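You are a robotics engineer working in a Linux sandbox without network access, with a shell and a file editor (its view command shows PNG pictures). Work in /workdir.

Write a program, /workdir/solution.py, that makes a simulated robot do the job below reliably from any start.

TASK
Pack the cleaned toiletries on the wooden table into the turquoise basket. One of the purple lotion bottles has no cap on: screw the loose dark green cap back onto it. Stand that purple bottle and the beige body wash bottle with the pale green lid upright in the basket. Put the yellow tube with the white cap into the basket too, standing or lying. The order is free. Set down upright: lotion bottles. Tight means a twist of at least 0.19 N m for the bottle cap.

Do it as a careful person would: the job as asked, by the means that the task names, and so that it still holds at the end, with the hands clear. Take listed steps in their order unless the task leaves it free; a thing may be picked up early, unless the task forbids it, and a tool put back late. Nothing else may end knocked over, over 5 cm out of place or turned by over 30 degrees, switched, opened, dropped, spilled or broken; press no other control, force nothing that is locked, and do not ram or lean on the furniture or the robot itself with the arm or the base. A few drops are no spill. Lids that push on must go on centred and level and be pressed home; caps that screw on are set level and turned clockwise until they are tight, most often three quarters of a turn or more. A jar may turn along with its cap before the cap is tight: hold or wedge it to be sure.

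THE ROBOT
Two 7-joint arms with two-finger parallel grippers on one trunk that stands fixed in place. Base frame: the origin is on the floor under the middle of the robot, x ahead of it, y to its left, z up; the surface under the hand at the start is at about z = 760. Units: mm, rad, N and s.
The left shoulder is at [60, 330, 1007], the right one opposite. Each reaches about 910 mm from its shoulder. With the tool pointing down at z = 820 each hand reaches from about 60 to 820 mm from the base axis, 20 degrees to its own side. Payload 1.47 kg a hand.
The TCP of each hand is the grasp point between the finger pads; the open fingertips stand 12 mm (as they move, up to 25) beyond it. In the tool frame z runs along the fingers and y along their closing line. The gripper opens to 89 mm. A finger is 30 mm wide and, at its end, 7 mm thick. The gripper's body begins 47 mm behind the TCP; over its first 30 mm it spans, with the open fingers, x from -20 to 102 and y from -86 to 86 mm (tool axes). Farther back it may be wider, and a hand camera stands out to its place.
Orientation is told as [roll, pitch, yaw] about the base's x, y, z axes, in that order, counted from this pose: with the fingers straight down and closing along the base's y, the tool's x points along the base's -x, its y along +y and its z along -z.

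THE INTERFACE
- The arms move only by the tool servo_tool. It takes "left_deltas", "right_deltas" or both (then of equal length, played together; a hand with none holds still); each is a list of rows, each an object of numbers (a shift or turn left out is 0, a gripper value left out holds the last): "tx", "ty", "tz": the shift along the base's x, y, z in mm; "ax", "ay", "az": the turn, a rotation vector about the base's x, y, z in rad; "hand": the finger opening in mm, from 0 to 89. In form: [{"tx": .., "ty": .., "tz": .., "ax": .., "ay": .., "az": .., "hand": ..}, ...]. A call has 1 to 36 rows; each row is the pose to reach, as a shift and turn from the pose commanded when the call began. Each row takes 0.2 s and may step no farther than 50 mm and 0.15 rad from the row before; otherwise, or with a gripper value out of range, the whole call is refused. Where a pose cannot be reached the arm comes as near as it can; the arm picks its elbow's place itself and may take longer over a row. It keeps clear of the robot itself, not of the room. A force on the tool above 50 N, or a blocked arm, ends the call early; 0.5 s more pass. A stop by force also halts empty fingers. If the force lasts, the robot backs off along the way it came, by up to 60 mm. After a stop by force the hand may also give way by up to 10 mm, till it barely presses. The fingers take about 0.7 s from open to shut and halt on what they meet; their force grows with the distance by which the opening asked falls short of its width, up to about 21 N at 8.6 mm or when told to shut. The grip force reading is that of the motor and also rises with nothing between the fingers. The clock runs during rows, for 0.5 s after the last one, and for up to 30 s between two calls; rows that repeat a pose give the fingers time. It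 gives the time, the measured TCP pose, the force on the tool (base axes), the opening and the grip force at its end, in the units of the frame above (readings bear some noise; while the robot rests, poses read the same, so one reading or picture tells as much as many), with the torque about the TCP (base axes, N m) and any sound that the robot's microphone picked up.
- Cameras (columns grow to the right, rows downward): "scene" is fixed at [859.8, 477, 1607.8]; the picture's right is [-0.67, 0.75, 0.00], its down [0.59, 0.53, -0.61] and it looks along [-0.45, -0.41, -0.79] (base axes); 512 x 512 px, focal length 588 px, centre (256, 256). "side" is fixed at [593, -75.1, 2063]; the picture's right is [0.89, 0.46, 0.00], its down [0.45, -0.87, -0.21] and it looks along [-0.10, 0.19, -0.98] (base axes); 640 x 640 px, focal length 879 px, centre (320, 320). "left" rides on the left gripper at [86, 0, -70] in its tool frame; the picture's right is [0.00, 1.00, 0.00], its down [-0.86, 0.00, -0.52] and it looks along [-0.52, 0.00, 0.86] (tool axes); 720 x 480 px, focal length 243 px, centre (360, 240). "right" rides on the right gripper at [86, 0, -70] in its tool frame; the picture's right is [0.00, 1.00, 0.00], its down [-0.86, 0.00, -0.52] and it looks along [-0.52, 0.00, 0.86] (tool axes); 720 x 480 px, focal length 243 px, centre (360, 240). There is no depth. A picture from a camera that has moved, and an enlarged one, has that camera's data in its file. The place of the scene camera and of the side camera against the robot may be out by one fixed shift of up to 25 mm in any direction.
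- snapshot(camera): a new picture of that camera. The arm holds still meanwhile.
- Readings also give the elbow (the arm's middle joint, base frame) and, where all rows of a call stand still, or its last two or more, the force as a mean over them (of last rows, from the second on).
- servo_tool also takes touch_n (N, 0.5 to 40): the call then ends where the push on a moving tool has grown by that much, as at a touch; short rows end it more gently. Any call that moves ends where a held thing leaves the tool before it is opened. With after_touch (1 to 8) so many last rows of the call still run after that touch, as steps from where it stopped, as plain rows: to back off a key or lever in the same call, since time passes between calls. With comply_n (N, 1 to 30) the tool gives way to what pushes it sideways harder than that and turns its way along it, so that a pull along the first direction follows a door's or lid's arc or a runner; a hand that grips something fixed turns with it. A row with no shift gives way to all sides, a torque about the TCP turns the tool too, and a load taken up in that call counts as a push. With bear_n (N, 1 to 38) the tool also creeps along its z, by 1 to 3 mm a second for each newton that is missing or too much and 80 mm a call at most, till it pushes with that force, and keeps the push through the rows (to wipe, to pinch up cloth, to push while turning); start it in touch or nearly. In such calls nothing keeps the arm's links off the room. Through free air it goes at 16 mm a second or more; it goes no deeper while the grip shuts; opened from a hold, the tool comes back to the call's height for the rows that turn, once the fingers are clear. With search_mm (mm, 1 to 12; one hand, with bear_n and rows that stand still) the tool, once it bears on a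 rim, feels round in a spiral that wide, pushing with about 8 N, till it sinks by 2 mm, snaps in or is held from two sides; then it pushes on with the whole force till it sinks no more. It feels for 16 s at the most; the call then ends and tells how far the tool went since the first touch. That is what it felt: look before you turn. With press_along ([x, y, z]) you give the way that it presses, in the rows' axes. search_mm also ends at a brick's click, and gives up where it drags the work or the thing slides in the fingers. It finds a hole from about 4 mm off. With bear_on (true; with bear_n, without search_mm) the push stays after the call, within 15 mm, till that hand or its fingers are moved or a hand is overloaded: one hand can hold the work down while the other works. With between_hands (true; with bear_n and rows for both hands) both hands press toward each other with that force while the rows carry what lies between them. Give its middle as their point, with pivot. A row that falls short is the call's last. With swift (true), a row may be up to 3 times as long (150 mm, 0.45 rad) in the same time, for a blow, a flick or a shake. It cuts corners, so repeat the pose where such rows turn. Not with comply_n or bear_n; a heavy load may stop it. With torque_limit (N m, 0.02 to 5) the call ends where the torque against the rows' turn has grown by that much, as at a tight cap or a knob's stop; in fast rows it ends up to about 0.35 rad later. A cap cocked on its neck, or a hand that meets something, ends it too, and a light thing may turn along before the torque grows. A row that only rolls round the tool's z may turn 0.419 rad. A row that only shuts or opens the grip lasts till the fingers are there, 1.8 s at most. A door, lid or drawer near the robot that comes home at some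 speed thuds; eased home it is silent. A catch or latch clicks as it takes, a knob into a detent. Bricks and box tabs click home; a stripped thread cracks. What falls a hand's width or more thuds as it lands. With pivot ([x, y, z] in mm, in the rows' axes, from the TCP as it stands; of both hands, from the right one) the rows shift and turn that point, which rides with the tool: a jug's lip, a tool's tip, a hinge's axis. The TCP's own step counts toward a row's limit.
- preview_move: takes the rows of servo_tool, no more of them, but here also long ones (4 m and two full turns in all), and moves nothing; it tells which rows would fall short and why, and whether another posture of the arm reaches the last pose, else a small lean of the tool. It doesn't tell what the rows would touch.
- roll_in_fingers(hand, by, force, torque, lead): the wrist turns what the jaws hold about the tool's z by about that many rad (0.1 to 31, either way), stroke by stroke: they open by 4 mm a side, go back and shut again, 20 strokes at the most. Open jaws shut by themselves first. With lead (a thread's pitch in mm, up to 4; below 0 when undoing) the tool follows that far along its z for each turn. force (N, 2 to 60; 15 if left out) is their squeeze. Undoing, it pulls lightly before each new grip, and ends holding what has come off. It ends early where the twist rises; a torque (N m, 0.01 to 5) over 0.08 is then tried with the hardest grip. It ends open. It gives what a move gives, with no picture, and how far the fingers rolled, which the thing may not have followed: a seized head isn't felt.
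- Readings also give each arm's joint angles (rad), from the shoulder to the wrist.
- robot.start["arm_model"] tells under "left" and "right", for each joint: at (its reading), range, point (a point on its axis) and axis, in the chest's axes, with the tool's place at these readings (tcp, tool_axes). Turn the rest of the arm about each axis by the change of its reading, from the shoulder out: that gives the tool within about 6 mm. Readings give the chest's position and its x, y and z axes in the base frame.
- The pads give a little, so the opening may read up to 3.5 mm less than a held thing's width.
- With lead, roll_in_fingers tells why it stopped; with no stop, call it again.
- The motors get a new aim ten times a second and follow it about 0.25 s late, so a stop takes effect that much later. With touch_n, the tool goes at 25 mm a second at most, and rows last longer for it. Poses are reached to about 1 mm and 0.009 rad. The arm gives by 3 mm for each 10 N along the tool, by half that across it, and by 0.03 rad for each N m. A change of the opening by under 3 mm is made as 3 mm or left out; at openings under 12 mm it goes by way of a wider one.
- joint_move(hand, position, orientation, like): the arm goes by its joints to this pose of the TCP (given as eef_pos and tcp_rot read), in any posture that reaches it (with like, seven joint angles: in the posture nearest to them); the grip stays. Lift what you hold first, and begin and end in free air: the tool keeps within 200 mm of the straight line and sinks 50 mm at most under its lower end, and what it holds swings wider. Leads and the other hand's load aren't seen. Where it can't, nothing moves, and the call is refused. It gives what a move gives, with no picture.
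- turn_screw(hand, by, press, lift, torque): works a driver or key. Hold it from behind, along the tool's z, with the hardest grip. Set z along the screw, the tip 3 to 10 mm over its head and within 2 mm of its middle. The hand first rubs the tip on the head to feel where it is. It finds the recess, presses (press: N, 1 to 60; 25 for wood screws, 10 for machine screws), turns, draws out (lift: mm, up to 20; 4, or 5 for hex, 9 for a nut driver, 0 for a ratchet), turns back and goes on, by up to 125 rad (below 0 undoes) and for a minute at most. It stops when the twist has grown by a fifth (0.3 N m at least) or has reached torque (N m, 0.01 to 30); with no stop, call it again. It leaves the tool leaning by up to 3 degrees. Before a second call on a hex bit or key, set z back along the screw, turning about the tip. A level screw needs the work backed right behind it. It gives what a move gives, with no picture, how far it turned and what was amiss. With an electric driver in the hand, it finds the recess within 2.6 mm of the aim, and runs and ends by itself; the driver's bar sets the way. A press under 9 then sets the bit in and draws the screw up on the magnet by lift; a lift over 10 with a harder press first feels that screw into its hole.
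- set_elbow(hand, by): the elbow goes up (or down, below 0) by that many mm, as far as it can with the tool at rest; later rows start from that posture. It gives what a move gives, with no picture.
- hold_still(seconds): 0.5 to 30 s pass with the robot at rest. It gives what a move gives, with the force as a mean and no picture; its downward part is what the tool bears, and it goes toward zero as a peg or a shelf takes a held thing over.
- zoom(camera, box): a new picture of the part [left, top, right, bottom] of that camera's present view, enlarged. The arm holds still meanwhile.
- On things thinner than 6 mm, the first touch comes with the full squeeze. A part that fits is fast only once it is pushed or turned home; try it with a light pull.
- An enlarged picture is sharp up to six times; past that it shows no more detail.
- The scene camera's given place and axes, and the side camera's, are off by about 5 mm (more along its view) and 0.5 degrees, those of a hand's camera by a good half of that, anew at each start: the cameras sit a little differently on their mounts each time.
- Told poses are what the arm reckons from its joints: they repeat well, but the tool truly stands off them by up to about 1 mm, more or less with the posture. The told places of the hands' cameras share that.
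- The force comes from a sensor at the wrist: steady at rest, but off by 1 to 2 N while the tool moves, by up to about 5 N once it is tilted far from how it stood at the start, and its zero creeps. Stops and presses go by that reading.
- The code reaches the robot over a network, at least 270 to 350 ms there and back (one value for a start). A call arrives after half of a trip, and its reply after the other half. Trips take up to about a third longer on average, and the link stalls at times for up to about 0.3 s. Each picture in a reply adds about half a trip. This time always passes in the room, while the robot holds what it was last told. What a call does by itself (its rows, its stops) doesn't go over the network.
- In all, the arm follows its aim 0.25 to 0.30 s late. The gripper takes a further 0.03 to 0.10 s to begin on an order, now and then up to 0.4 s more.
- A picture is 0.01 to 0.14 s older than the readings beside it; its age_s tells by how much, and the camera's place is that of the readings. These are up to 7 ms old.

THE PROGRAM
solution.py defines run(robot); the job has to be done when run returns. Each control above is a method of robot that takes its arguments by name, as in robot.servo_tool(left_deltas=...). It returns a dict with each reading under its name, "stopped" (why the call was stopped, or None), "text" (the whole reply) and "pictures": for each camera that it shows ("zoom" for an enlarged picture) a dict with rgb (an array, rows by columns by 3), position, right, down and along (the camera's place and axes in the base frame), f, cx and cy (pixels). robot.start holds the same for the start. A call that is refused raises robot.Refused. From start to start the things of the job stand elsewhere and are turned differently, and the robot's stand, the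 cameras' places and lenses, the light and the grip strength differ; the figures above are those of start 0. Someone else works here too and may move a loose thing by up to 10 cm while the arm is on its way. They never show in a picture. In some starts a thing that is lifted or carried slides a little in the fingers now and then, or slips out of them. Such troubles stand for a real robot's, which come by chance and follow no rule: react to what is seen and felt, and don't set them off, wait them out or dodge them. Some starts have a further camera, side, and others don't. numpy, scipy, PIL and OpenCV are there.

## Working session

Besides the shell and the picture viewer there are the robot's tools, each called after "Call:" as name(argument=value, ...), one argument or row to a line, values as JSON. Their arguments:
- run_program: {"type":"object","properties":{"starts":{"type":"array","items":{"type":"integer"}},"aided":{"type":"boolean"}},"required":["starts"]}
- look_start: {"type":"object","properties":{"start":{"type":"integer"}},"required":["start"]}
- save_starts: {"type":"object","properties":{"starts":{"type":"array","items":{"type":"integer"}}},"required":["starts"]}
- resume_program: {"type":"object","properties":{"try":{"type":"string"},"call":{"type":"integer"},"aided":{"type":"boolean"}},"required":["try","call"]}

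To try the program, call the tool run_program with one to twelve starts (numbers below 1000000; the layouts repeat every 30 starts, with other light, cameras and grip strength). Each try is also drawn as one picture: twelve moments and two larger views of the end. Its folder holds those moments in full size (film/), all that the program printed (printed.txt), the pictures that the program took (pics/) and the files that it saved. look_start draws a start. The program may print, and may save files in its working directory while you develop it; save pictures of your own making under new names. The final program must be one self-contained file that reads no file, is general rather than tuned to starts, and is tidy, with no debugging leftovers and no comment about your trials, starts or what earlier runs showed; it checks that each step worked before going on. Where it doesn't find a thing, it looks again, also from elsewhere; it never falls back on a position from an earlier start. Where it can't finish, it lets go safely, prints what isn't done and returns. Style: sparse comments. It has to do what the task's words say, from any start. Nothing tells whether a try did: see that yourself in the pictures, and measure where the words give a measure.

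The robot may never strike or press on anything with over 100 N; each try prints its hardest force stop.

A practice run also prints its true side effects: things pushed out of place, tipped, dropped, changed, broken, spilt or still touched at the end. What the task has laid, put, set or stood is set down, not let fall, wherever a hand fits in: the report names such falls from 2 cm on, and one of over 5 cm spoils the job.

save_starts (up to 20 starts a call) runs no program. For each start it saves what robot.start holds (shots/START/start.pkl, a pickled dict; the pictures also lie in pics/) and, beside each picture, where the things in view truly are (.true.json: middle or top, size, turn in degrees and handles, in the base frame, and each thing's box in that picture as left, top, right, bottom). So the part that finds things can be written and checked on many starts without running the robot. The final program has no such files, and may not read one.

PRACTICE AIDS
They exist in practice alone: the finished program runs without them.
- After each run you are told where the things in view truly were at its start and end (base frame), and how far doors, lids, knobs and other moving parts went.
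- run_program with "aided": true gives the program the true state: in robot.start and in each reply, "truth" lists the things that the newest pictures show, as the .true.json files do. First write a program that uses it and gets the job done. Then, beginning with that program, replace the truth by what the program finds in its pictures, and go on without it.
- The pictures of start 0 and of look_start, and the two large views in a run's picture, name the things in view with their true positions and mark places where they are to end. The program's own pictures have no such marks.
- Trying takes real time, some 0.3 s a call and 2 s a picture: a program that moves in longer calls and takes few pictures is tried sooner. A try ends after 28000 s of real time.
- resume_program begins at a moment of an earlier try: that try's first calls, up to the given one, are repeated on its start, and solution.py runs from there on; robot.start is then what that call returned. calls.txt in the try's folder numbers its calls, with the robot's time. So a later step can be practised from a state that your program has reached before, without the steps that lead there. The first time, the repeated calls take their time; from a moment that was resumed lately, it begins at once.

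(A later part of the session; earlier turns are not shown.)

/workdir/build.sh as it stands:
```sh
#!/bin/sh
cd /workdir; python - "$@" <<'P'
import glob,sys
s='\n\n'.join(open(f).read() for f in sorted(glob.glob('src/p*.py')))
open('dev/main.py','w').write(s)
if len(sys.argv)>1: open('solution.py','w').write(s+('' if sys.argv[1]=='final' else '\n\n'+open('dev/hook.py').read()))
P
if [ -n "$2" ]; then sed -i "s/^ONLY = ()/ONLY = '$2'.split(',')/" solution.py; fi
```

```bash
cd /workdir && cat src/p1_base.py
```

```text
"""Caps the open lotion bottle and packs it, the body wash and the tube into the basket.

Units are mm, rad and N, in the base frame. A thing's place is (x, y, z, yaw). A tool pose is
(x, y, z, heading, tilt): the jaws close level, the camera is on the side of the heading, and
a positive tilt swings the fingers out toward the heading.
"""
import re
from collections import Counter, namedtuple
from contextlib import suppress
from copy import copy
from itertools import product

import cv2
import numpy as np
from scipy import ndimage
from scipy.spatial.transform import Rotation

TABLE = 760.0
TALLEST = 195.0
HANDS = ('left', 'right')
SIDE = {'left': 1, 'right': -1}
rad = np.radians


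# ---------------------------------------------------------------- geometry

def rot_z(angle):
    c, s = np.cos(angle), np.sin(angle)
    o = np.zeros_like(c)
    return np.stack([c, -s, o, s, c, o, o, o, o + 1], -1).reshape(np.shape(angle) + (3, 3))


def rot_y(angle):
    c, s = np.cos(angle), np.sin(angle)
    o = np.zeros_like(c)
    return np.stack([c, o, s, o, o + 1, o, -s, o, c], -1).reshape(np.shape(angle) + (3, 3))


def wrap(angle, period=2 * np.pi):
    return (angle + period / 2) % period - period / 2


def tool_axes(pose):
    return (rot_z(pose[..., 3]) @ rot_y(-pose[..., 4])) * [1, -1, -1]


def from_tool(pose, points):
    return pose[..., None, :3] + points @ np.swapaxes(tool_axes(pose), -1, -2)


def from_place(place, points):
    return place[..., None, :3] + points @ np.swapaxes(rot_z(place[..., 3]), -1, -2)


def raised(pose, by):
    out = np.array(pose, float) + np.zeros(np.shape(by) + (1,))
    out[..., 2] += by
    return out


# ---------------------------------------------------------------- the arms

SHOULDER = {hand: np.array([60.0, 330 * SIDE[hand], 1007]) for hand in HANDS}
JOINT_SIGN = {'left': np.array([-1, 1, -1, 1, -1, 1, -1]), 'right': np.ones(7)}
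JOINT_MIN = np.array([-3.054, -2.024, -3.054, -0.05, -3.054, -1.658, -3.054])
JOINT_MAX = np.array([3.054, 2.059, 3.054, 3.159, 3.054, 3.106, 3.054])
UPPER_ARM = np.array([52.5, 0, 293])
FOREARM = np.array([-77.5, 0, 342.5])
WRIST = np.array([-76, 0, 246.8])
L1, L2 = np.linalg.norm(UPPER_ARM), np.linalg.norm(FOREARM)


def azimuth(hand, pose):
    return np.arctan2(pose[..., 1] - SHOULDER[hand][1], pose[..., 0] - SHOULDER[hand][0])


def twist(hand, pose):
    """How far the wrist is turned from its middle."""
    return wrap(pose[..., 3] - azimuth(hand, pose))


def reach_left(hand, pose):
    """By how many mm the arm could stretch farther at this pose."""
    along = tool_axes(pose)[..., 2]
    offset = SHOULDER[hand] - pose[..., :3] + WRIST[2] * along
    axial = (offset * along).sum(-1)
    across = np.linalg.norm(offset - axial[..., None] * along, axis=-1)
    return L1 + L2 - np.hypot(axial, across + WRIST[0])


def postures(hand, pose):
    """The joint angles that reach a pose, sampled over the last joint."""
    q7 = np.linspace(-3.04, 3.04, 153)
    r6 = (tool_axes(pose) * [-1, -1, 1]) @ rot_z(-q7)
    wrist = pose[:3] - r6 @ WRIST - SHOULDER[hand]
    span = np.linalg.norm(wrist, axis=-1)
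    bend = (span ** 2 - L1 ** 2 - L2 ** 2) / (2 * L1 * L2)
    q7, r6, wrist, span, bend = (v[abs(bend) < 1] for v in (q7, r6, wrist, span, bend))
    q4 = np.arccos(bend) + np.arctan2(UPPER_ARM[0], UPPER_ARM[2]) - np.arctan2(FOREARM[0], FOREARM[2])
    folded = rot_y(q4) @ FOREARM + UPPER_ARM
    lean = np.arctan2(folded[:, 0], folded[:, 2])
    ray = wrist / span[:, None]
    axial = (ray * r6[:, :, 1]).sum(-1)
    across = r6[:, :, 1] - axial[:, None] * ray
    size = np.linalg.norm(across, axis=-1) + 1e-9
    across /= size[:, None]
    swivel = -axial / np.tan(q4 - lean) / size
    found = []
    for side in (1, -1):
        out = swivel[:, None] * across + side * np.sqrt(np.clip(1 - swivel ** 2, 0, 1))[:, None] * np.cross(ray, across)
        r3 = np.stack([out, np.cross(ray, out), ray], -1) @ rot_y(-lean)
        rest = (r3 @ rot_y(q4)).transpose(0, 2, 1) @ r6
        q5 = np.arctan2(-rest[:, 0, 1], rest[:, 1, 1])
        q6 = wrap(np.arctan2(-rest[:, 2, 0], rest[:, 2, 2]) - 0.7) + 0.7
        for flip in (1, -1):
            q1 = np.arctan2(flip * r3[:, 1, 2], flip * r3[:, 0, 2])
            q2 = flip * np.arccos(np.clip(r3[:, 2, 2], -1, 1))
            q3 = np.arctan2(flip * r3[:, 2, 1], -flip * r3[:, 2, 0])
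            q = np.stack([q1, q2, q3, q4, q5, q6, q7], -1)[abs(swivel) < 1] * JOINT_SIGN[hand]
            found.append(q[((q > JOINT_MIN) & (q < JOINT_MAX)).all(-1)])
    return np.concatenate(found)


def easy_posture(hand, pose):
    """The posture with the elbow up and the joints off their limits, or None."""
    q = postures(hand, pose)
    if not len(q):
        return None
    strain = np.clip(0.5 - np.minimum(q - JOINT_MIN, JOINT_MAX - q), 0, 1)
    return q[np.argmin(q[:, 2] ** 2 + 0.4 * q[:, 4] ** 2 + 12 * (strain ** 2).sum(1))]


def is_smooth(hand, path):
    """Whether the arm can follow these poses with no jump of its joints, and no stretch with the wrist bent back."""
    joints = easy_posture(hand, path[0])
    for pose in path[1:]:
        options = postures(hand, pose)
        if joints is None or not len(options):
            return False
        steps = ((options - joints) ** 2).sum(1)
        joints = options[np.argmin(steps + 0.3 * options[:, 2] ** 2)]
        if steps.min() > 2 or (joints[5] < -0.5 and joints[3] < 1.3):
            return False
    return True


def arm_balls(hand, joints):
    """Balls (x, y, z, radius) that cover the arm from the shoulder to the wrist."""
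    q = np.asarray(joints) * JOINT_SIGN[hand]
    r3 = rot_z(q[0]) @ rot_y(q[1]) @ rot_z(q[2])
    r4 = r3 @ rot_y(q[3])
    elbow = SHOULDER[hand] + r3 @ UPPER_ARM
    wrist = elbow + r4 @ FOREARM
    upper = [(*c, 68) for c in np.linspace(SHOULDER[hand], elbow, 6)]
    return np.array(upper + [(*(wrist - back * r4[:, 2]), 58) for back in range(0, 350, 45)])


def fingertip(opening):
    return np.interp(opening, [40, 60, 75, 89], [24.5, 21, 17.3, 12])


def hand_balls(opening):
    """Balls (x, y, z, radius) in the tool frame that cover the gripper and its camera."""
    tip, half = fingertip(opening), opening / 2
    knuckle = [np.interp(opening, [0, 40, 60, 89], v) for v in ([44, 62, 70, 79], [-45, -54, -60, -73])]
    finger = [(x, half + 3.5, tip - back, 3.5) for x in (-12.5, 0, 12.5) for back in (3.5, 14, 25, 36)]
    finger += [(0, half + 7, tip - back, 7.5) for back in (18, 30)]
    finger += [(0, y, z, 10) for y, z in np.linspace([half + 12, tip - 46], knuckle, 4)]
    finger += [(0, knuckle[0] - 14, knuckle[1] - 16, 14), (0, 22, -88, 31), (0, 14, -120, 38), (0, 14, -160, 40)]
    finger += [(x, y, -59, 12) for x in (-12, 12) for y in (13, 40)]
    finger += [(-47, 10, z, 13) for z in (-94, -111)]
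    middle = [(94, 0, -84, 23), (65, 0, -107, 14), (0, 0, -210, 48), (0, 0, -255, 52)]
    return np.array(finger + [(x, -y, z, r) for x, y, z, r in finger] + middle)


def hand_at(pose, opening):
    balls = hand_balls(opening)
    return from_tool(pose, balls[:, :3]), balls[:, 3]


# ---------------------------------------------------------------- the things

def solid(squareness, rings):
    """Surface points of a solid given by rings of (height, half length, half width)."""
    t = np.linspace(0, 2 * np.pi, 24, endpoint=False)
    unit = np.stack([np.cos(t), np.sin(t)], -1)
    unit = np.sign(unit) * abs(unit) ** (2 / squareness)
    return np.concatenate([np.c_[unit * (a, b), np.full(len(t), z)] for z, a, b in rings])


def laid(points, middle, height, slope=0.0):
    """The points of a standing solid, laid on its flat side with its top toward +x."""
    return (points[:, [2, 0, 1]] - [middle, 0, 0]) @ rot_y(-slope).T + [0, 0, height]


# parts: (colour, points), drawn in this order; posts: (x, half length, half width, corner, top)
Shape = namedtuple('Shape', 'parts posts period')
FLASK = solid(3.2, [(0, 29.5, 18.5), (131, 30.5, 19), (138, 27, 18.5), (144, 14, 13)])
NECK = solid(2, [(144, 12, 12), (160, 12, 12)])
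CAP = solid(2, [(0, 16, 16), (30, 16, 16)])
WASH = solid(2.4, [(0, 31, 16.5), (25, 35.5, 19.5), (55, 37, 19.5), (85, 35.5, 18.5), (115, 31, 18)])
LID = solid(2.4, [(115, 31, 18), (144, 23.5, 15.5)])
TUBE = solid(2, [(0, 7, 2), (8, 15, 7), (20, 19, 10), (50, 21, 14), (90, 20.5, 17), (113.5, 18.5, 17.5)])
TUBE_CAP = solid(2, [(113.5, 18, 18), (135.5, 18, 18)])
SHAPES = {
    'basket': Shape([('turquoise', solid(8, [(0, 107, 68), (72, 131, 92), (79, 131, 92)]))], [], np.pi),
    'open': Shape([('purple', FLASK), ('purple', NECK)], [(0, 30.5, 19, 9, 142), (0, 12, 12, 12, 160)], np.pi),
    'capped': Shape([('purple', FLASK), ('green', CAP + [0, 0, 145])],
                    [(0, 30.5, 19, 9, 142), (0, 16, 16, 16, 175)], np.pi),
    'cap': Shape([('green', CAP)], [(0, 16, 16, 16, 30)], 0),
    'wash': Shape([('beige', WASH), ('green', LID)], [(0, 37.7, 20, 18, 115), (0, 29, 17.5, 16, 144)], np.pi),
    'tube': Shape([('yellow', laid(TUBE, 62.5, 14, rad(5))), ('white', laid(TUBE_CAP, 62.5, 14, rad(5)))],
                  [(-6, 56.5, 21, 19, 24), (25, 48, 20, 6, 38)], 2 * np.pi),
}
AXIS_LYING = 19.0
for stood, middle, half in (('open', 80, 31), ('capped', 88, 31), ('wash', 72, 38)):
    SHAPES[stood + ' lying'] = Shape(
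        [(colour, laid(points, middle, AXIS_LYING)) for colour, points in SHAPES[stood].parts],
        [(0, middle, half, 12, 40)], 2 * np.pi)
RIM, BASKET_FLOOR = 80.0, 4.0
```

```bash
cd /workdir && ./build.sh final && wc -l solution.py && python -c "import solution" && grep -n "open(\|truth\|imwrite\|pickle" solution.py; cp solution.py dev/version_C.py; free -m
```

```text
1794 solution.py
               total        used        free      shared  buff/cache   available
Mem:            3984         343        3565          13         305        3641
Swap:              0           0           0
```

Call:
run_program(
  starts=[3014,3058,3066,3099,3131,3167,3199,3239,3240,3293],
)

```text
start 3014: the program ran to its end; ended at 424 s after 205 calls; force stops 0; side effects: none; picture: runs/032_start3014/film.png
truly, at the start (base frame, mm): slim lotion bottle middle [736.0, -222.0, 840.0], turned 159.0 degrees; basket top [686.0, 276.0, 764.0], turned -56.0 degrees; body wash bottle middle [543.0, -206.0, 821.0], turned -4.0 degrees; sun lotion tube middle [569.0, -158.0, 774.0], turned -82.0 degrees; plastic basket middle [686.0, 276.0, 800.0], turned -56.0 degrees; body wash bottle lid middle [543.0, -206.0, 889.0], turned to -0.0 degrees (shut 0.0, open 150.0); bottle cap middle [478.0, -152.0, 775.0], turned -97.0 degrees; tube cap middle [508.0, -168.0, 780.0], turned -82.0 degrees; wipes pack flap middle [527.0, -403.0, 797.0], turned to -0.0 degrees (shut 0.0, open 176.0); wet wipe middle [528.0, -408.0, 783.0], its own corners [[608.0, -342.0, 783.0], [430.0, -372.0, 783.0], [437.0, -409.0, 784.0], [614.0, -379.0, 784.0]], 66% lying open; wipes pack middle [527.0, -404.0, 778.0], turned -170.0 degrees
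truly, at the end (base frame, mm): slim lotion bottle middle [675.0, 345.0, 843.0], turned 108.0 degrees; basket top [687.0, 276.0, 764.0], turned -56.0 degrees; body wash bottle middle [695.0, 208.0, 824.0], turned 141.0 degrees; sun lotion tube middle [698.0, 274.0, 777.0], turned -117.0 degrees; plastic basket middle [687.0, 276.0, 800.0], turned -56.0 degrees; wipes pack flap middle [527.0, -403.0, 797.0], turned to -0.0 degrees (shut 0.0, open 176.0); wet wipe middle [528.0, -408.0, 783.0], its own corners [[608.0, -342.0, 783.0], [430.0, -372.0, 783.0], [437.0, -409.0, 784.0], [614.0, -379.0, 784.0]], 66% lying open; bottle cap middle [675.0, 345.0, 923.0], turned -149.0 degrees; wipes pack middle [527.0, -404.0, 778.0], turned -170.0 degrees
truly, parts that move: body wash bottle lid turns from 0 (shut) to 150 (open) degrees: -0 at the start, -0 to -0 on the way, -0 at the end; wipes pack flap turns from 0 (shut) to 176 (open) degrees: -0 at the start, -0 to -0 on the way, -0 at the end; shampoo bottle lid turns from 0 (shut) to 150 (open) degrees: -0 at the start, -0 to -0 on the way, -0 at the end
All is packed, and the cap is tight.

start 3058: the program ran to its end; ended at 303 s after 132 calls; force stops 0; side effects: none; picture: runs/032_start3058/film.png
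truly, at the start (base frame, mm): slim lotion bottle middle [555.0, 23.0, 840.0], turned -24.0 degrees; basket top [749.0, 165.0, 764.0], turned 69.0 degrees; body wash bottle middle [651.0, -36.0, 821.0], turned -166.0 degrees; sun lotion tube middle [671.0, -160.0, 774.0], turned -83.0 degrees; plastic basket middle [749.0, 165.0, 800.0], turned 69.0 degrees; bottle cap middle [490.0, -150.0, 775.0], turned -90.0 degrees; body wash bottle lid middle [651.0, -36.0, 889.0], turned to -0.0 degrees (shut 0.0, open 150.0); tube cap middle [609.0, -166.0, 780.0], turned -83.0 degrees; wipes pack flap middle [527.0, -403.0, 797.0], turned to -0.0 degrees (shut 0.0, open 176.0); wet wipe middle [528.0, -408.0, 783.0], its own corners [[608.0, -342.0, 783.0], [430.0, -372.0, 783.0], [437.0, -409.0, 784.0], [614.0, -379.0, 784.0]], 66% lying open; wipes pack middle [527.0, -404.0, 778.0], turned -170.0 degrees
truly, at the end (base frame, mm): slim lotion bottle middle [756.0, 99.0, 843.0], turned 70.0 degrees; basket top [749.0, 165.0, 764.0], turned 69.0 degrees; body wash bottle middle [744.0, 231.0, 824.0], turned -143.0 degrees; sun lotion tube middle [771.0, 183.0, 777.0], turned -51.0 degrees; plastic basket middle [749.0, 165.0, 800.0], turned 69.0 degrees; wipes pack flap middle [527.0, -403.0, 797.0], turned to -0.0 degrees (shut 0.0, open 176.0); wet wipe middle [528.0, -408.0, 783.0], its own corners [[608.0, -342.0, 783.0], [430.0, -372.0, 783.0], [437.0, -409.0, 784.0], [614.0, -379.0, 784.0]], 66% lying open; wipes pack middle [527.0, -404.0, 778.0], turned -170.0 degrees
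truly, parts that move: body wash bottle lid turns from 0 (shut) to 150 (open) degrees: -0 at the start, -0 to -0 on the way, -0 at the end; wipes pack flap turns from 0 (shut) to 176 (open) degrees: -0 at the start, -0 to -0 on the way, -0 at the end; shampoo bottle lid turns from 0 (shut) to 150 (open) degrees: -0 at the start, -0 to -0 on the way, -0 at the end
All is packed, and the cap is tight.

start 3066: the program ran to its end; ended at 432 s after 203 calls; force stops 0; side effects: none; picture: runs/032_start3066/film.png
truly, at the start (base frame, mm): slim lotion bottle middle [571.0, -206.0, 840.0], turned -29.0 degrees; basket top [769.0, 337.0, 764.0], turned 138.0 degrees; body wash bottle middle [332.0, 246.0, 821.0], turned 4.0 degrees; sun lotion tube middle [893.0, -184.0, 774.0], turned 109.0 degrees; plastic basket middle [769.0, 337.0, 800.0], turned 138.0 degrees; body wash bottle lid middle [332.0, 246.0, 889.0], turned to -0.0 degrees (shut 0.0, open 150.0); bottle cap middle [490.0, -100.0, 775.0], turned -90.0 degrees; wipes pack flap middle [527.0, -353.0, 797.0], turned to -0.0 degrees (shut 0.0, open 176.0)
truly, at the end (base frame, mm): slim lotion bottle middle [744.0, 398.0, 843.0], turned -27.0 degrees; basket top [769.0, 337.0, 764.0], turned 138.0 degrees; body wash bottle middle [795.0, 273.0, 824.0], turned -25.0 degrees; sun lotion tube middle [772.0, 336.0, 777.0], turned 78.0 degrees; plastic basket middle [769.0, 337.0, 800.0], turned 138.0 degrees; wipes pack flap middle [527.0, -353.0, 797.0], turned to -0.0 degrees (shut 0.0, open 176.0); wet wipe middle [528.0, -358.0, 783.0], its own corners [[608.0, -292.0, 783.0], [430.0, -322.0, 783.0], [437.0, -359.0, 784.0], [614.0, -329.0, 784.0]], 66% lying open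; wipes pack middle [527.0, -353.0, 778.0], turned -170.0 degrees
truly, parts that move: body wash bottle lid turns from 0 (shut) to 150 (open) degrees: -0 at the start, -0 to -0 on the way, -0 at the end; wipes pack flap turns from 0 (shut) to 176 (open) degrees: -0 at the start, -0 to -0 on the way, -0 at the end; shampoo bottle lid turns from 0 (shut) to 150 (open) degrees: -0 at the start, -0 to -0 on the way, -0 at the end; soap pump slides from 0 (shut) to 13 (open) mm: -0 at the start, -0 to -0 on the way, -0 at the end
All is packed, and the cap is tight.

start 3099: the program ran to its end; ended at 422 s after 205 calls; force stops 0; side effects: none; picture: runs/032_start3099/film.png
truly, at the start (base frame, mm): slim lotion bottle middle [722.0, -231.0, 840.0], turned 174.0 degrees; basket top [692.0, 266.0, 764.0], turned -67.0 degrees; body wash bottle middle [514.0, -66.0, 821.0], turned 163.0 degrees; sun lotion tube middle [914.0, -165.0, 774.0], turned 144.0 degrees; plastic basket middle [692.0, 266.0, 800.0], turned -67.0 degrees; body wash bottle lid middle [514.0, -66.0, 889.0], turned to -0.0 degrees (shut 0.0, open 150.0)
truly, at the end (base frame, mm): slim lotion bottle middle [692.0, 340.0, 843.0], turned -85.0 degrees; basket top [692.0, 266.0, 764.0], turned -67.0 degrees; body wash bottle middle [685.0, 201.0, 824.0], turned 147.0 degrees; sun lotion tube middle [691.0, 268.0, 777.0], turned 53.0 degrees; plastic basket middle [692.0, 266.0, 800.0], turned -67.0 degrees; bottle cap middle [692.0, 340.0, 923.0], turned -95.0 degrees; wipes pack flap middle [627.0, -403.0, 797.0], turned to -0.0 degrees (shut 0.0, open 176.0)
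truly, parts that move: body wash bottle lid turns from 0 (shut) to 150 (open) degrees: -0 at the start, -0 to -0 on the way, -0 at the end; wipes pack flap turns from 0 (shut) to 176 (open) degrees: -0 at the start, -0 to -0 on the way, -0 at the end; shampoo bottle lid turns from 0 (shut) to 150 (open) degrees: -0 at the start, -0 to -0 on the way, -0 at the end; soap pump slides from 0 (shut) to 13 (open) mm: -0 at the start, -0 to -0 on the way, -0 at the end
All is packed, and the cap is tight.

start 3131: the program ran to its end; ended at 417 s after 196 calls; force stops 0; side effects: none; picture: runs/032_start3131/film.png
truly, at the start (base frame, mm): slim lotion bottle middle [710.0, -53.0, 840.0], turned -30.0 degrees; basket top [771.0, 377.0, 764.0], turned 157.0 degrees; body wash bottle middle [462.0, 21.0, 821.0], turned -68.0 degrees; sun lotion tube middle [967.0, 151.0, 774.0], turned 98.0 degrees; plastic basket middle [771.0, 377.0, 800.0], turned 157.0 degrees; body wash bottle lid middle [462.0, 21.0, 889.0], turned to -0.0 degrees (shut 0.0, open 150.0)
truly, at the end (base frame, mm): slim lotion bottle middle [818.0, 324.0, 843.0], turned -34.0 degrees; basket top [771.0, 377.0, 764.0], turned 157.0 degrees; body wash bottle middle [730.0, 433.0, 824.0], turned -36.0 degrees; sun lotion tube middle [770.0, 376.0, 777.0], turned 96.0 degrees; plastic basket middle [771.0, 377.0, 800.0], turned 157.0 degrees; wipes pack flap middle [627.0, -353.0, 797.0], turned to -0.0 degrees (shut 0.0, open 176.0)
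truly, parts that move: body wash bottle lid turns from 0 (shut) to 150 (open) degrees: -0 at the start, -0 to -0 on the way, -0 at the end; wipes pack flap turns from 0 (shut) to 176 (open) degrees: -0 at the start, -0 to -0 on the way, -0 at the end; shampoo bottle lid turns from 0 (shut) to 150 (open) degrees: -0 at the start, -0 to -0 on the way, -0 at the end; soap pump slides from 0 (shut) to 13 (open) mm: -0 at the start, -0 to -0 on the way, -0 at the end
All is packed, and the cap is tight.

start 3167: the program ran to its end; ended at 445 s after 215 calls; force stops 0; side effects: none; picture: runs/032_start3167/film.png
truly, at the start (base frame, mm): slim lotion bottle middle [694.0, -279.0, 840.0], turned -91.0 degrees; basket top [750.0, 167.0, 764.0], turned 136.0 degrees; body wash bottle middle [442.0, -41.0, 821.0], turned 57.0 degrees; sun lotion tube middle [910.0, 18.0, 774.0], turned 146.0 degrees; plastic basket middle [750.0, 167.0, 800.0], turned 136.0 degrees; body wash bottle lid middle [442.0, -41.0, 889.0], turned to -0.0 degrees (shut 0.0, open 150.0); wipes pack flap middle [577.0, -453.0, 797.0], turned to -0.0 degrees (shut 0.0, open 176.0); wet wipe middle [578.0, -458.0, 783.0], its own corners [[658.0, -392.0, 783.0], [480.0, -422.0, 783.0], [487.0, -459.0, 784.0], [664.0, -429.0, 784.0]], 66% lying open; wipes pack middle [577.0, -454.0, 778.0], turned -170.0 degrees
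truly, at the end (base frame, mm): slim lotion bottle middle [735.0, 110.0, 843.0], turned -27.0 degrees; basket top [717.0, 174.0, 764.0], turned 136.0 degrees; body wash bottle middle [693.0, 238.0, 824.0], turned 146.0 degrees; sun lotion tube middle [715.0, 173.0, 777.0], turned 76.0 degrees; plastic basket middle [717.0, 174.0, 800.0], turned 136.0 degrees; wipes pack flap middle [577.0, -453.0, 797.0], turned to -0.0 degrees (shut 0.0, open 176.0); wet wipe middle [578.0, -458.0, 783.0], its own corners [[658.0, -392.0, 783.0], [480.0, -422.0, 783.0], [487.0, -459.0, 784.0], [664.0, -429.0, 784.0]], 66% lying open; wipes pack middle [577.0, -454.0, 778.0], turned -170.0 degrees
truly, parts that move: body wash bottle lid turns from 0 (shut) to 150 (open) degrees: -0 at the start, -0 to -0 on the way, -0 at the end; wipes pack flap turns from 0 (shut) to 176 (open) degrees: -0 at the start, -0 to -0 on the way, -0 at the end; shampoo bottle lid turns from 0 (shut) to 150 (open) degrees: -0 at the start, -0 to -0 on the way, -0 at the end
All is packed, and the cap is tight.

start 3199: the program ran to its end; ended at 465 s after 221 calls; force stops 0; side effects: none; picture: runs/032_start3199/film.png
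truly, at the start (base frame, mm): slim lotion bottle middle [683.0, -45.0, 840.0], turned -29.0 degrees; basket top [666.0, 188.0, 764.0], turned -150.0 degrees; body wash bottle middle [412.0, -88.0, 821.0], turned -144.0 degrees; sun lotion tube middle [915.0, 114.0, 774.0], turned 43.0 degrees; plastic basket middle [666.0, 188.0, 800.0], turned -150.0 degrees; body wash bottle lid middle [412.0, -88.0, 889.0], turned to -0.0 degrees (shut 0.0, open 150.0); bottle cap middle [540.0, -150.0, 775.0], turned -90.0 degrees; wipes pack flap middle [577.0, -403.0, 797.0], turned to -0.0 degrees (shut 0.0, open 176.0); wet wipe middle [578.0, -408.0, 783.0], its own corners [[658.0, -342.0, 783.0], [480.0, -372.0, 783.0], [487.0, -409.0, 784.0], [664.0, -379.0, 784.0]], 66% lying open; wipes pack middle [577.0, -404.0, 778.0], turned -170.0 degrees
truly, at the end (base frame, mm): slim lotion bottle middle [667.0, 243.0, 843.0], turned 17.0 degrees; basket top [632.0, 188.0, 764.0], turned -150.0 degrees; body wash bottle middle [593.0, 133.0, 824.0], turned -166.0 degrees; sun lotion tube middle [630.0, 188.0, 777.0], turned 91.0 degrees; plastic basket middle [632.0, 188.0, 800.0], turned -150.0 degrees; wipes pack flap middle [577.0, -403.0, 797.0], turned to -0.0 degrees (shut 0.0, open 176.0); bottle cap middle [667.0, 243.0, 923.0], turned -58.0 degrees; wet wipe middle [578.0, -408.0, 783.0], its own corners [[658.0, -342.0, 783.0], [480.0, -372.0, 783.0], [487.0, -409.0, 784.0], [664.0, -379.0, 784.0]], 66% lying open; wipes pack middle [577.0, -404.0, 778.0], turned -170.0 degrees; body wash bottle lid middle [593.0, 133.0, 892.0], turned to -0.0 degrees (shut 0.0, open 150.0)
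truly, parts that move: body wash bottle lid turns from 0 (shut) to 150 (open) degrees: -0 at the start, -0 to -0 on the way, -0 at the end; wipes pack flap turns from 0 (shut) to 176 (open) degrees: -0 at the start, -0 to -0 on the way, -0 at the end; shampoo bottle lid turns from 0 (shut) to 150 (open) degrees: -0 at the start, -0 to -0 on the way, -0 at the end; soap pump slides from 0 (shut) to 13 (open) mm: -0 at the start, -0 to -0 on the way, -0 at the end
All is packed, and the cap is tight.

start 3239: the program ran to its end; ended at 433 s after 206 calls; force stops 0; side effects: none; picture: runs/032_start3239/film.png
truly, at the start (base frame, mm): slim lotion bottle middle [722.0, -22.0, 840.0], turned 3.0 degrees; basket top [698.0, 217.0, 764.0], turned 62.0 degrees; body wash bottle middle [424.0, -62.0, 821.0], turned 116.0 degrees; sun lotion tube middle [913.0, -146.0, 774.0], turned 52.0 degrees; plastic basket middle [698.0, 217.0, 800.0], turned 62.0 degrees; body wash bottle lid middle [424.0, -62.0, 889.0], turned to -0.0 degrees (shut 0.0, open 150.0); bottle cap middle [540.0, -200.0, 775.0], turned -90.0 degrees
truly, at the end (base frame, mm): slim lotion bottle middle [696.0, 148.0, 843.0], turned -131.0 degrees; basket top [698.0, 217.0, 764.0], turned 62.0 degrees; body wash bottle middle [699.0, 283.0, 824.0], turned -147.0 degrees; sun lotion tube middle [698.0, 217.0, 777.0], turned 123.0 degrees; plastic basket middle [698.0, 217.0, 800.0], turned 62.0 degrees; wipes pack flap middle [577.0, -453.0, 797.0], turned to -0.0 degrees (shut 0.0, open 176.0); wet wipe middle [578.0, -458.0, 783.0], its own corners [[658.0, -392.0, 783.0], [480.0, -422.0, 783.0], [487.0, -459.0, 784.0], [664.0, -429.0, 784.0]], 66% lying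 open; wipes pack middle [577.0, -454.0, 778.0], turned -170.0 degrees
truly, parts that move: body wash bottle lid turns from 0 (shut) to 150 (open) degrees: -0 at the start, -0 to -0 on the way, -0 at the end; wipes pack flap turns from 0 (shut) to 176 (open) degrees: -0 at the start, -0 to -0 on the way, -0 at the end; shampoo bottle lid turns from 0 (shut) to 150 (open) degrees: -0 at the start, -0 to -0 on the way, -0 at the end
All is packed, and the cap is tight.

start 3240: the program ran to its end; ended at 326 s after 149 calls; force stops 0; side effects: none; picture: runs/032_start3240/film.png
truly, at the start (base frame, mm): slim lotion bottle middle [654.0, 1.0, 840.0], turned -61.0 degrees; basket top [606.0, 342.0, 764.0], turned -73.0 degrees; body wash bottle middle [530.0, 90.0, 821.0], turned -55.0 degrees; sun lotion tube middle [652.0, 154.0, 774.0], turned 154.0 degrees; plastic basket middle [606.0, 342.0, 800.0], turned -73.0 degrees; body wash bottle lid middle [530.0, 90.0, 889.0], turned to -0.0 degrees (shut 0.0, open 150.0); bottle cap middle [540.0, -100.0, 775.0], turned -90.0 degrees
truly, at the end (base frame, mm): slim lotion bottle middle [558.0, 389.0, 843.0], turned -75.0 degrees; basket top [606.0, 345.0, 764.0], turned -73.0 degrees; body wash bottle middle [650.0, 292.0, 824.0], turned -101.0 degrees; sun lotion tube middle [611.0, 353.0, 777.0], turned 166.0 degrees; plastic basket middle [606.0, 345.0, 800.0], turned -73.0 degrees; bottle cap middle [558.0, 389.0, 923.0], turned -98.0 degrees; body wash bottle lid middle [650.0, 292.0, 892.0], turned to -0.0 degrees (shut 0.0, open 150.0); wipes pack flap middle [577.0, -353.0, 797.0], turned to -0.0 degrees (shut 0.0, open 176.0); wet wipe middle [578.0, -358.0,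 783.0], its own corners [[658.0, -292.0, 783.0], [480.0, -322.0, 783.0], [487.0, -359.0, 784.0], [664.0, -329.0, 784.0]], 66% lying open; wipes pack middle [577.0, -354.0, 778.0], turned -170.0 degrees
truly, parts that move: body wash bottle lid turns from 0 (shut) to 150 (open) degrees: -0 at the start, -0 to -0 on the way, -0 at the end; wipes pack flap turns from 0 (shut) to 176 (open) degrees: -0 at the start, -0 to -0 on the way, -0 at the end; shampoo bottle lid turns from 0 (shut) to 150 (open) degrees: -0 at the start, -0 to -0 on the way, -0 at the end
All is packed, and the cap is tight.

start 3293: the program ran to its end; ended at 443 s after 218 calls; force stops 0; side effects: none; picture: runs/032_start3293/film.png
truly, at the start (base frame, mm): slim lotion bottle middle [832.0, -206.0, 840.0], turned -25.0 degrees; basket top [715.0, 290.0, 764.0], turned -38.0 degrees; body wash bottle middle [491.0, 77.0, 821.0], turned 50.0 degrees; sun lotion tube middle [819.0, -61.0, 774.0], turned -37.0 degrees; plastic basket middle [715.0, 290.0, 800.0], turned -38.0 degrees; body wash bottle lid middle [491.0, 77.0, 889.0], turned to -0.0 degrees (shut 0.0, open 150.0); bottle cap middle [590.0, -150.0, 775.0], turned -90.0 degrees
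truly, at the end (base frame, mm): slim lotion bottle middle [743.0, 230.0, 843.0], turned 159.0 degrees; basket top [715.0, 290.0, 764.0], turned -38.0 degrees; body wash bottle middle [686.0, 350.0, 824.0], turned 152.0 degrees; sun lotion tube middle [715.0, 288.0, 777.0], turned 80.0 degrees; plastic basket middle [715.0, 290.0, 800.0], turned -38.0 degrees; body wash bottle lid middle [686.0, 350.0, 892.0], turned to -0.0 degrees (shut 0.0, open 150.0); wipes pack flap middle [627.0, -403.0, 797.0], turned to -0.0 degrees (shut 0.0, open 176.0)
truly, parts that move: body wash bottle lid turns from 0 (shut) to 150 (open) degrees: -0 at the start, -0 to -0 on the way, -0 at the end; wipes pack flap turns from 0 (shut) to 176 (open) degrees: -0 at the start, -0 to -0 on the way, -0 at the end; shampoo bottle lid turns from 0 (shut) to 150 (open) degrees: -0 at the start, -0 to -0 on the way, -0 at the end
Looking again: the tube slipped out of the fingers
All is packed, and the cap is tight.
```

```bash
cd /workdir/dev && cat ends.py && python ends.py 032
```

```text
import sys,glob,cv2,numpy as np
run=sys.argv[1]; ims=[]
for d in sorted(glob.glob(f'/workdir/runs/{run}_start*')):
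    fs=sorted(f for f in glob.glob(d+'/pics/*.png'))
    im=cv2.imread(fs[-1])[40:400,180:540].copy()
    cv2.putText(im,d.split('start')[-1],(5,22),0,0.8,(255,255,255),2); ims.append(cv2.resize(im,(320,320)))
while len(ims)%5: ims.append(np.zeros_like(ims[0]))
cv2.imwrite('/workdir/view/ends.png',np.vstack([np.hstack(ims[k:k+5]) for k in range(0,len(ims),5)]))
```

View /workdir/view/ends.png

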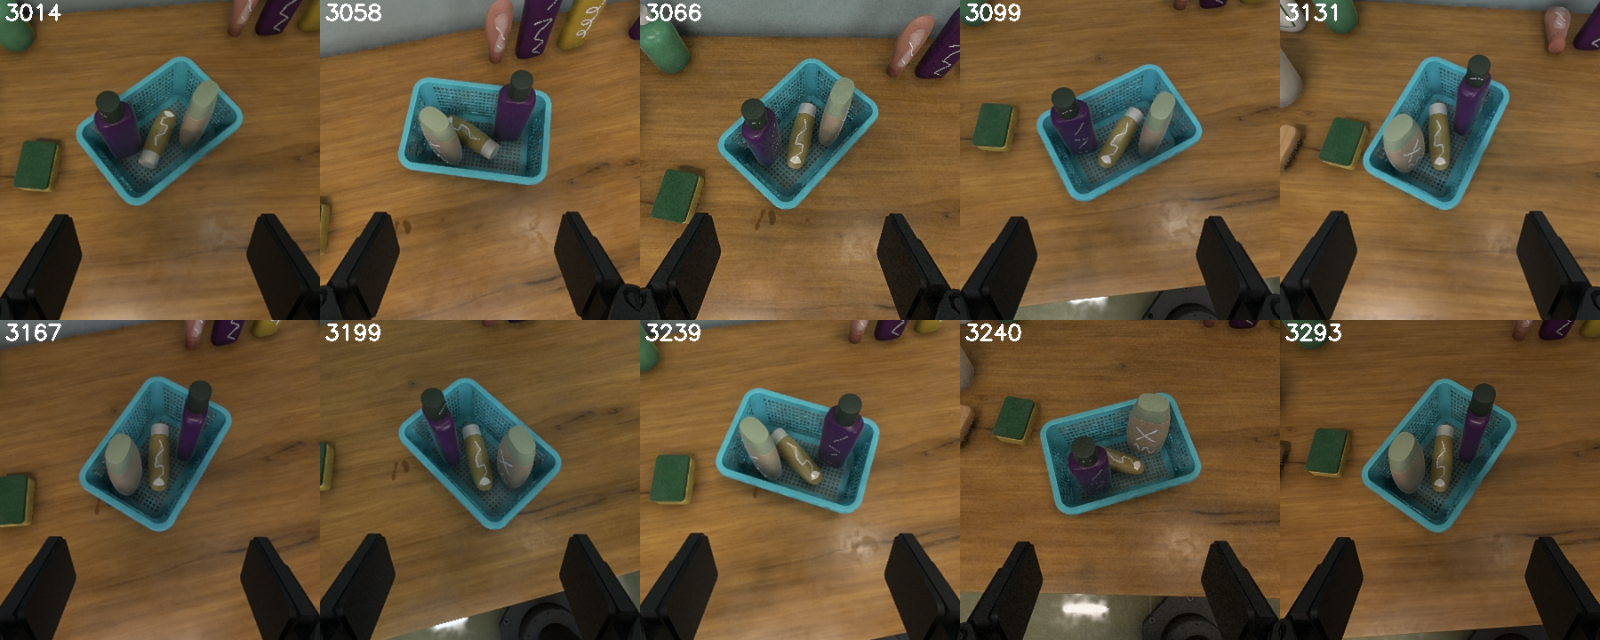

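```bash
cd /workdir && for d in runs/032_*; do echo $d $(grep -i "roll_in" $d/calls.txt | cut -c1-260); done; ls runs/032_start3014
```

```text
runs/032_start3014 164 341.9 s roll_in_fingers
runs/032_start3058 89 216.7 s roll_in_fingers
runs/032_start3066 161 345.8 s roll_in_fingers
runs/032_start3099 163 339.6 s roll_in_fingers
runs/032_start3131 151 334.7 s roll_in_fingers
runs/032_start3167 179 374.2 s roll_in_fingers
runs/032_start3199 185 390.8 s roll_in_fingers
runs/032_start3239 163 347.4 s roll_in_fingers
runs/032_start3240 107 248.1 s roll_in_fingers
runs/032_start3293 179 370.2 s roll_in_fingers
calls.txt
film
film.png
pics
printed.txt
solution.py
```

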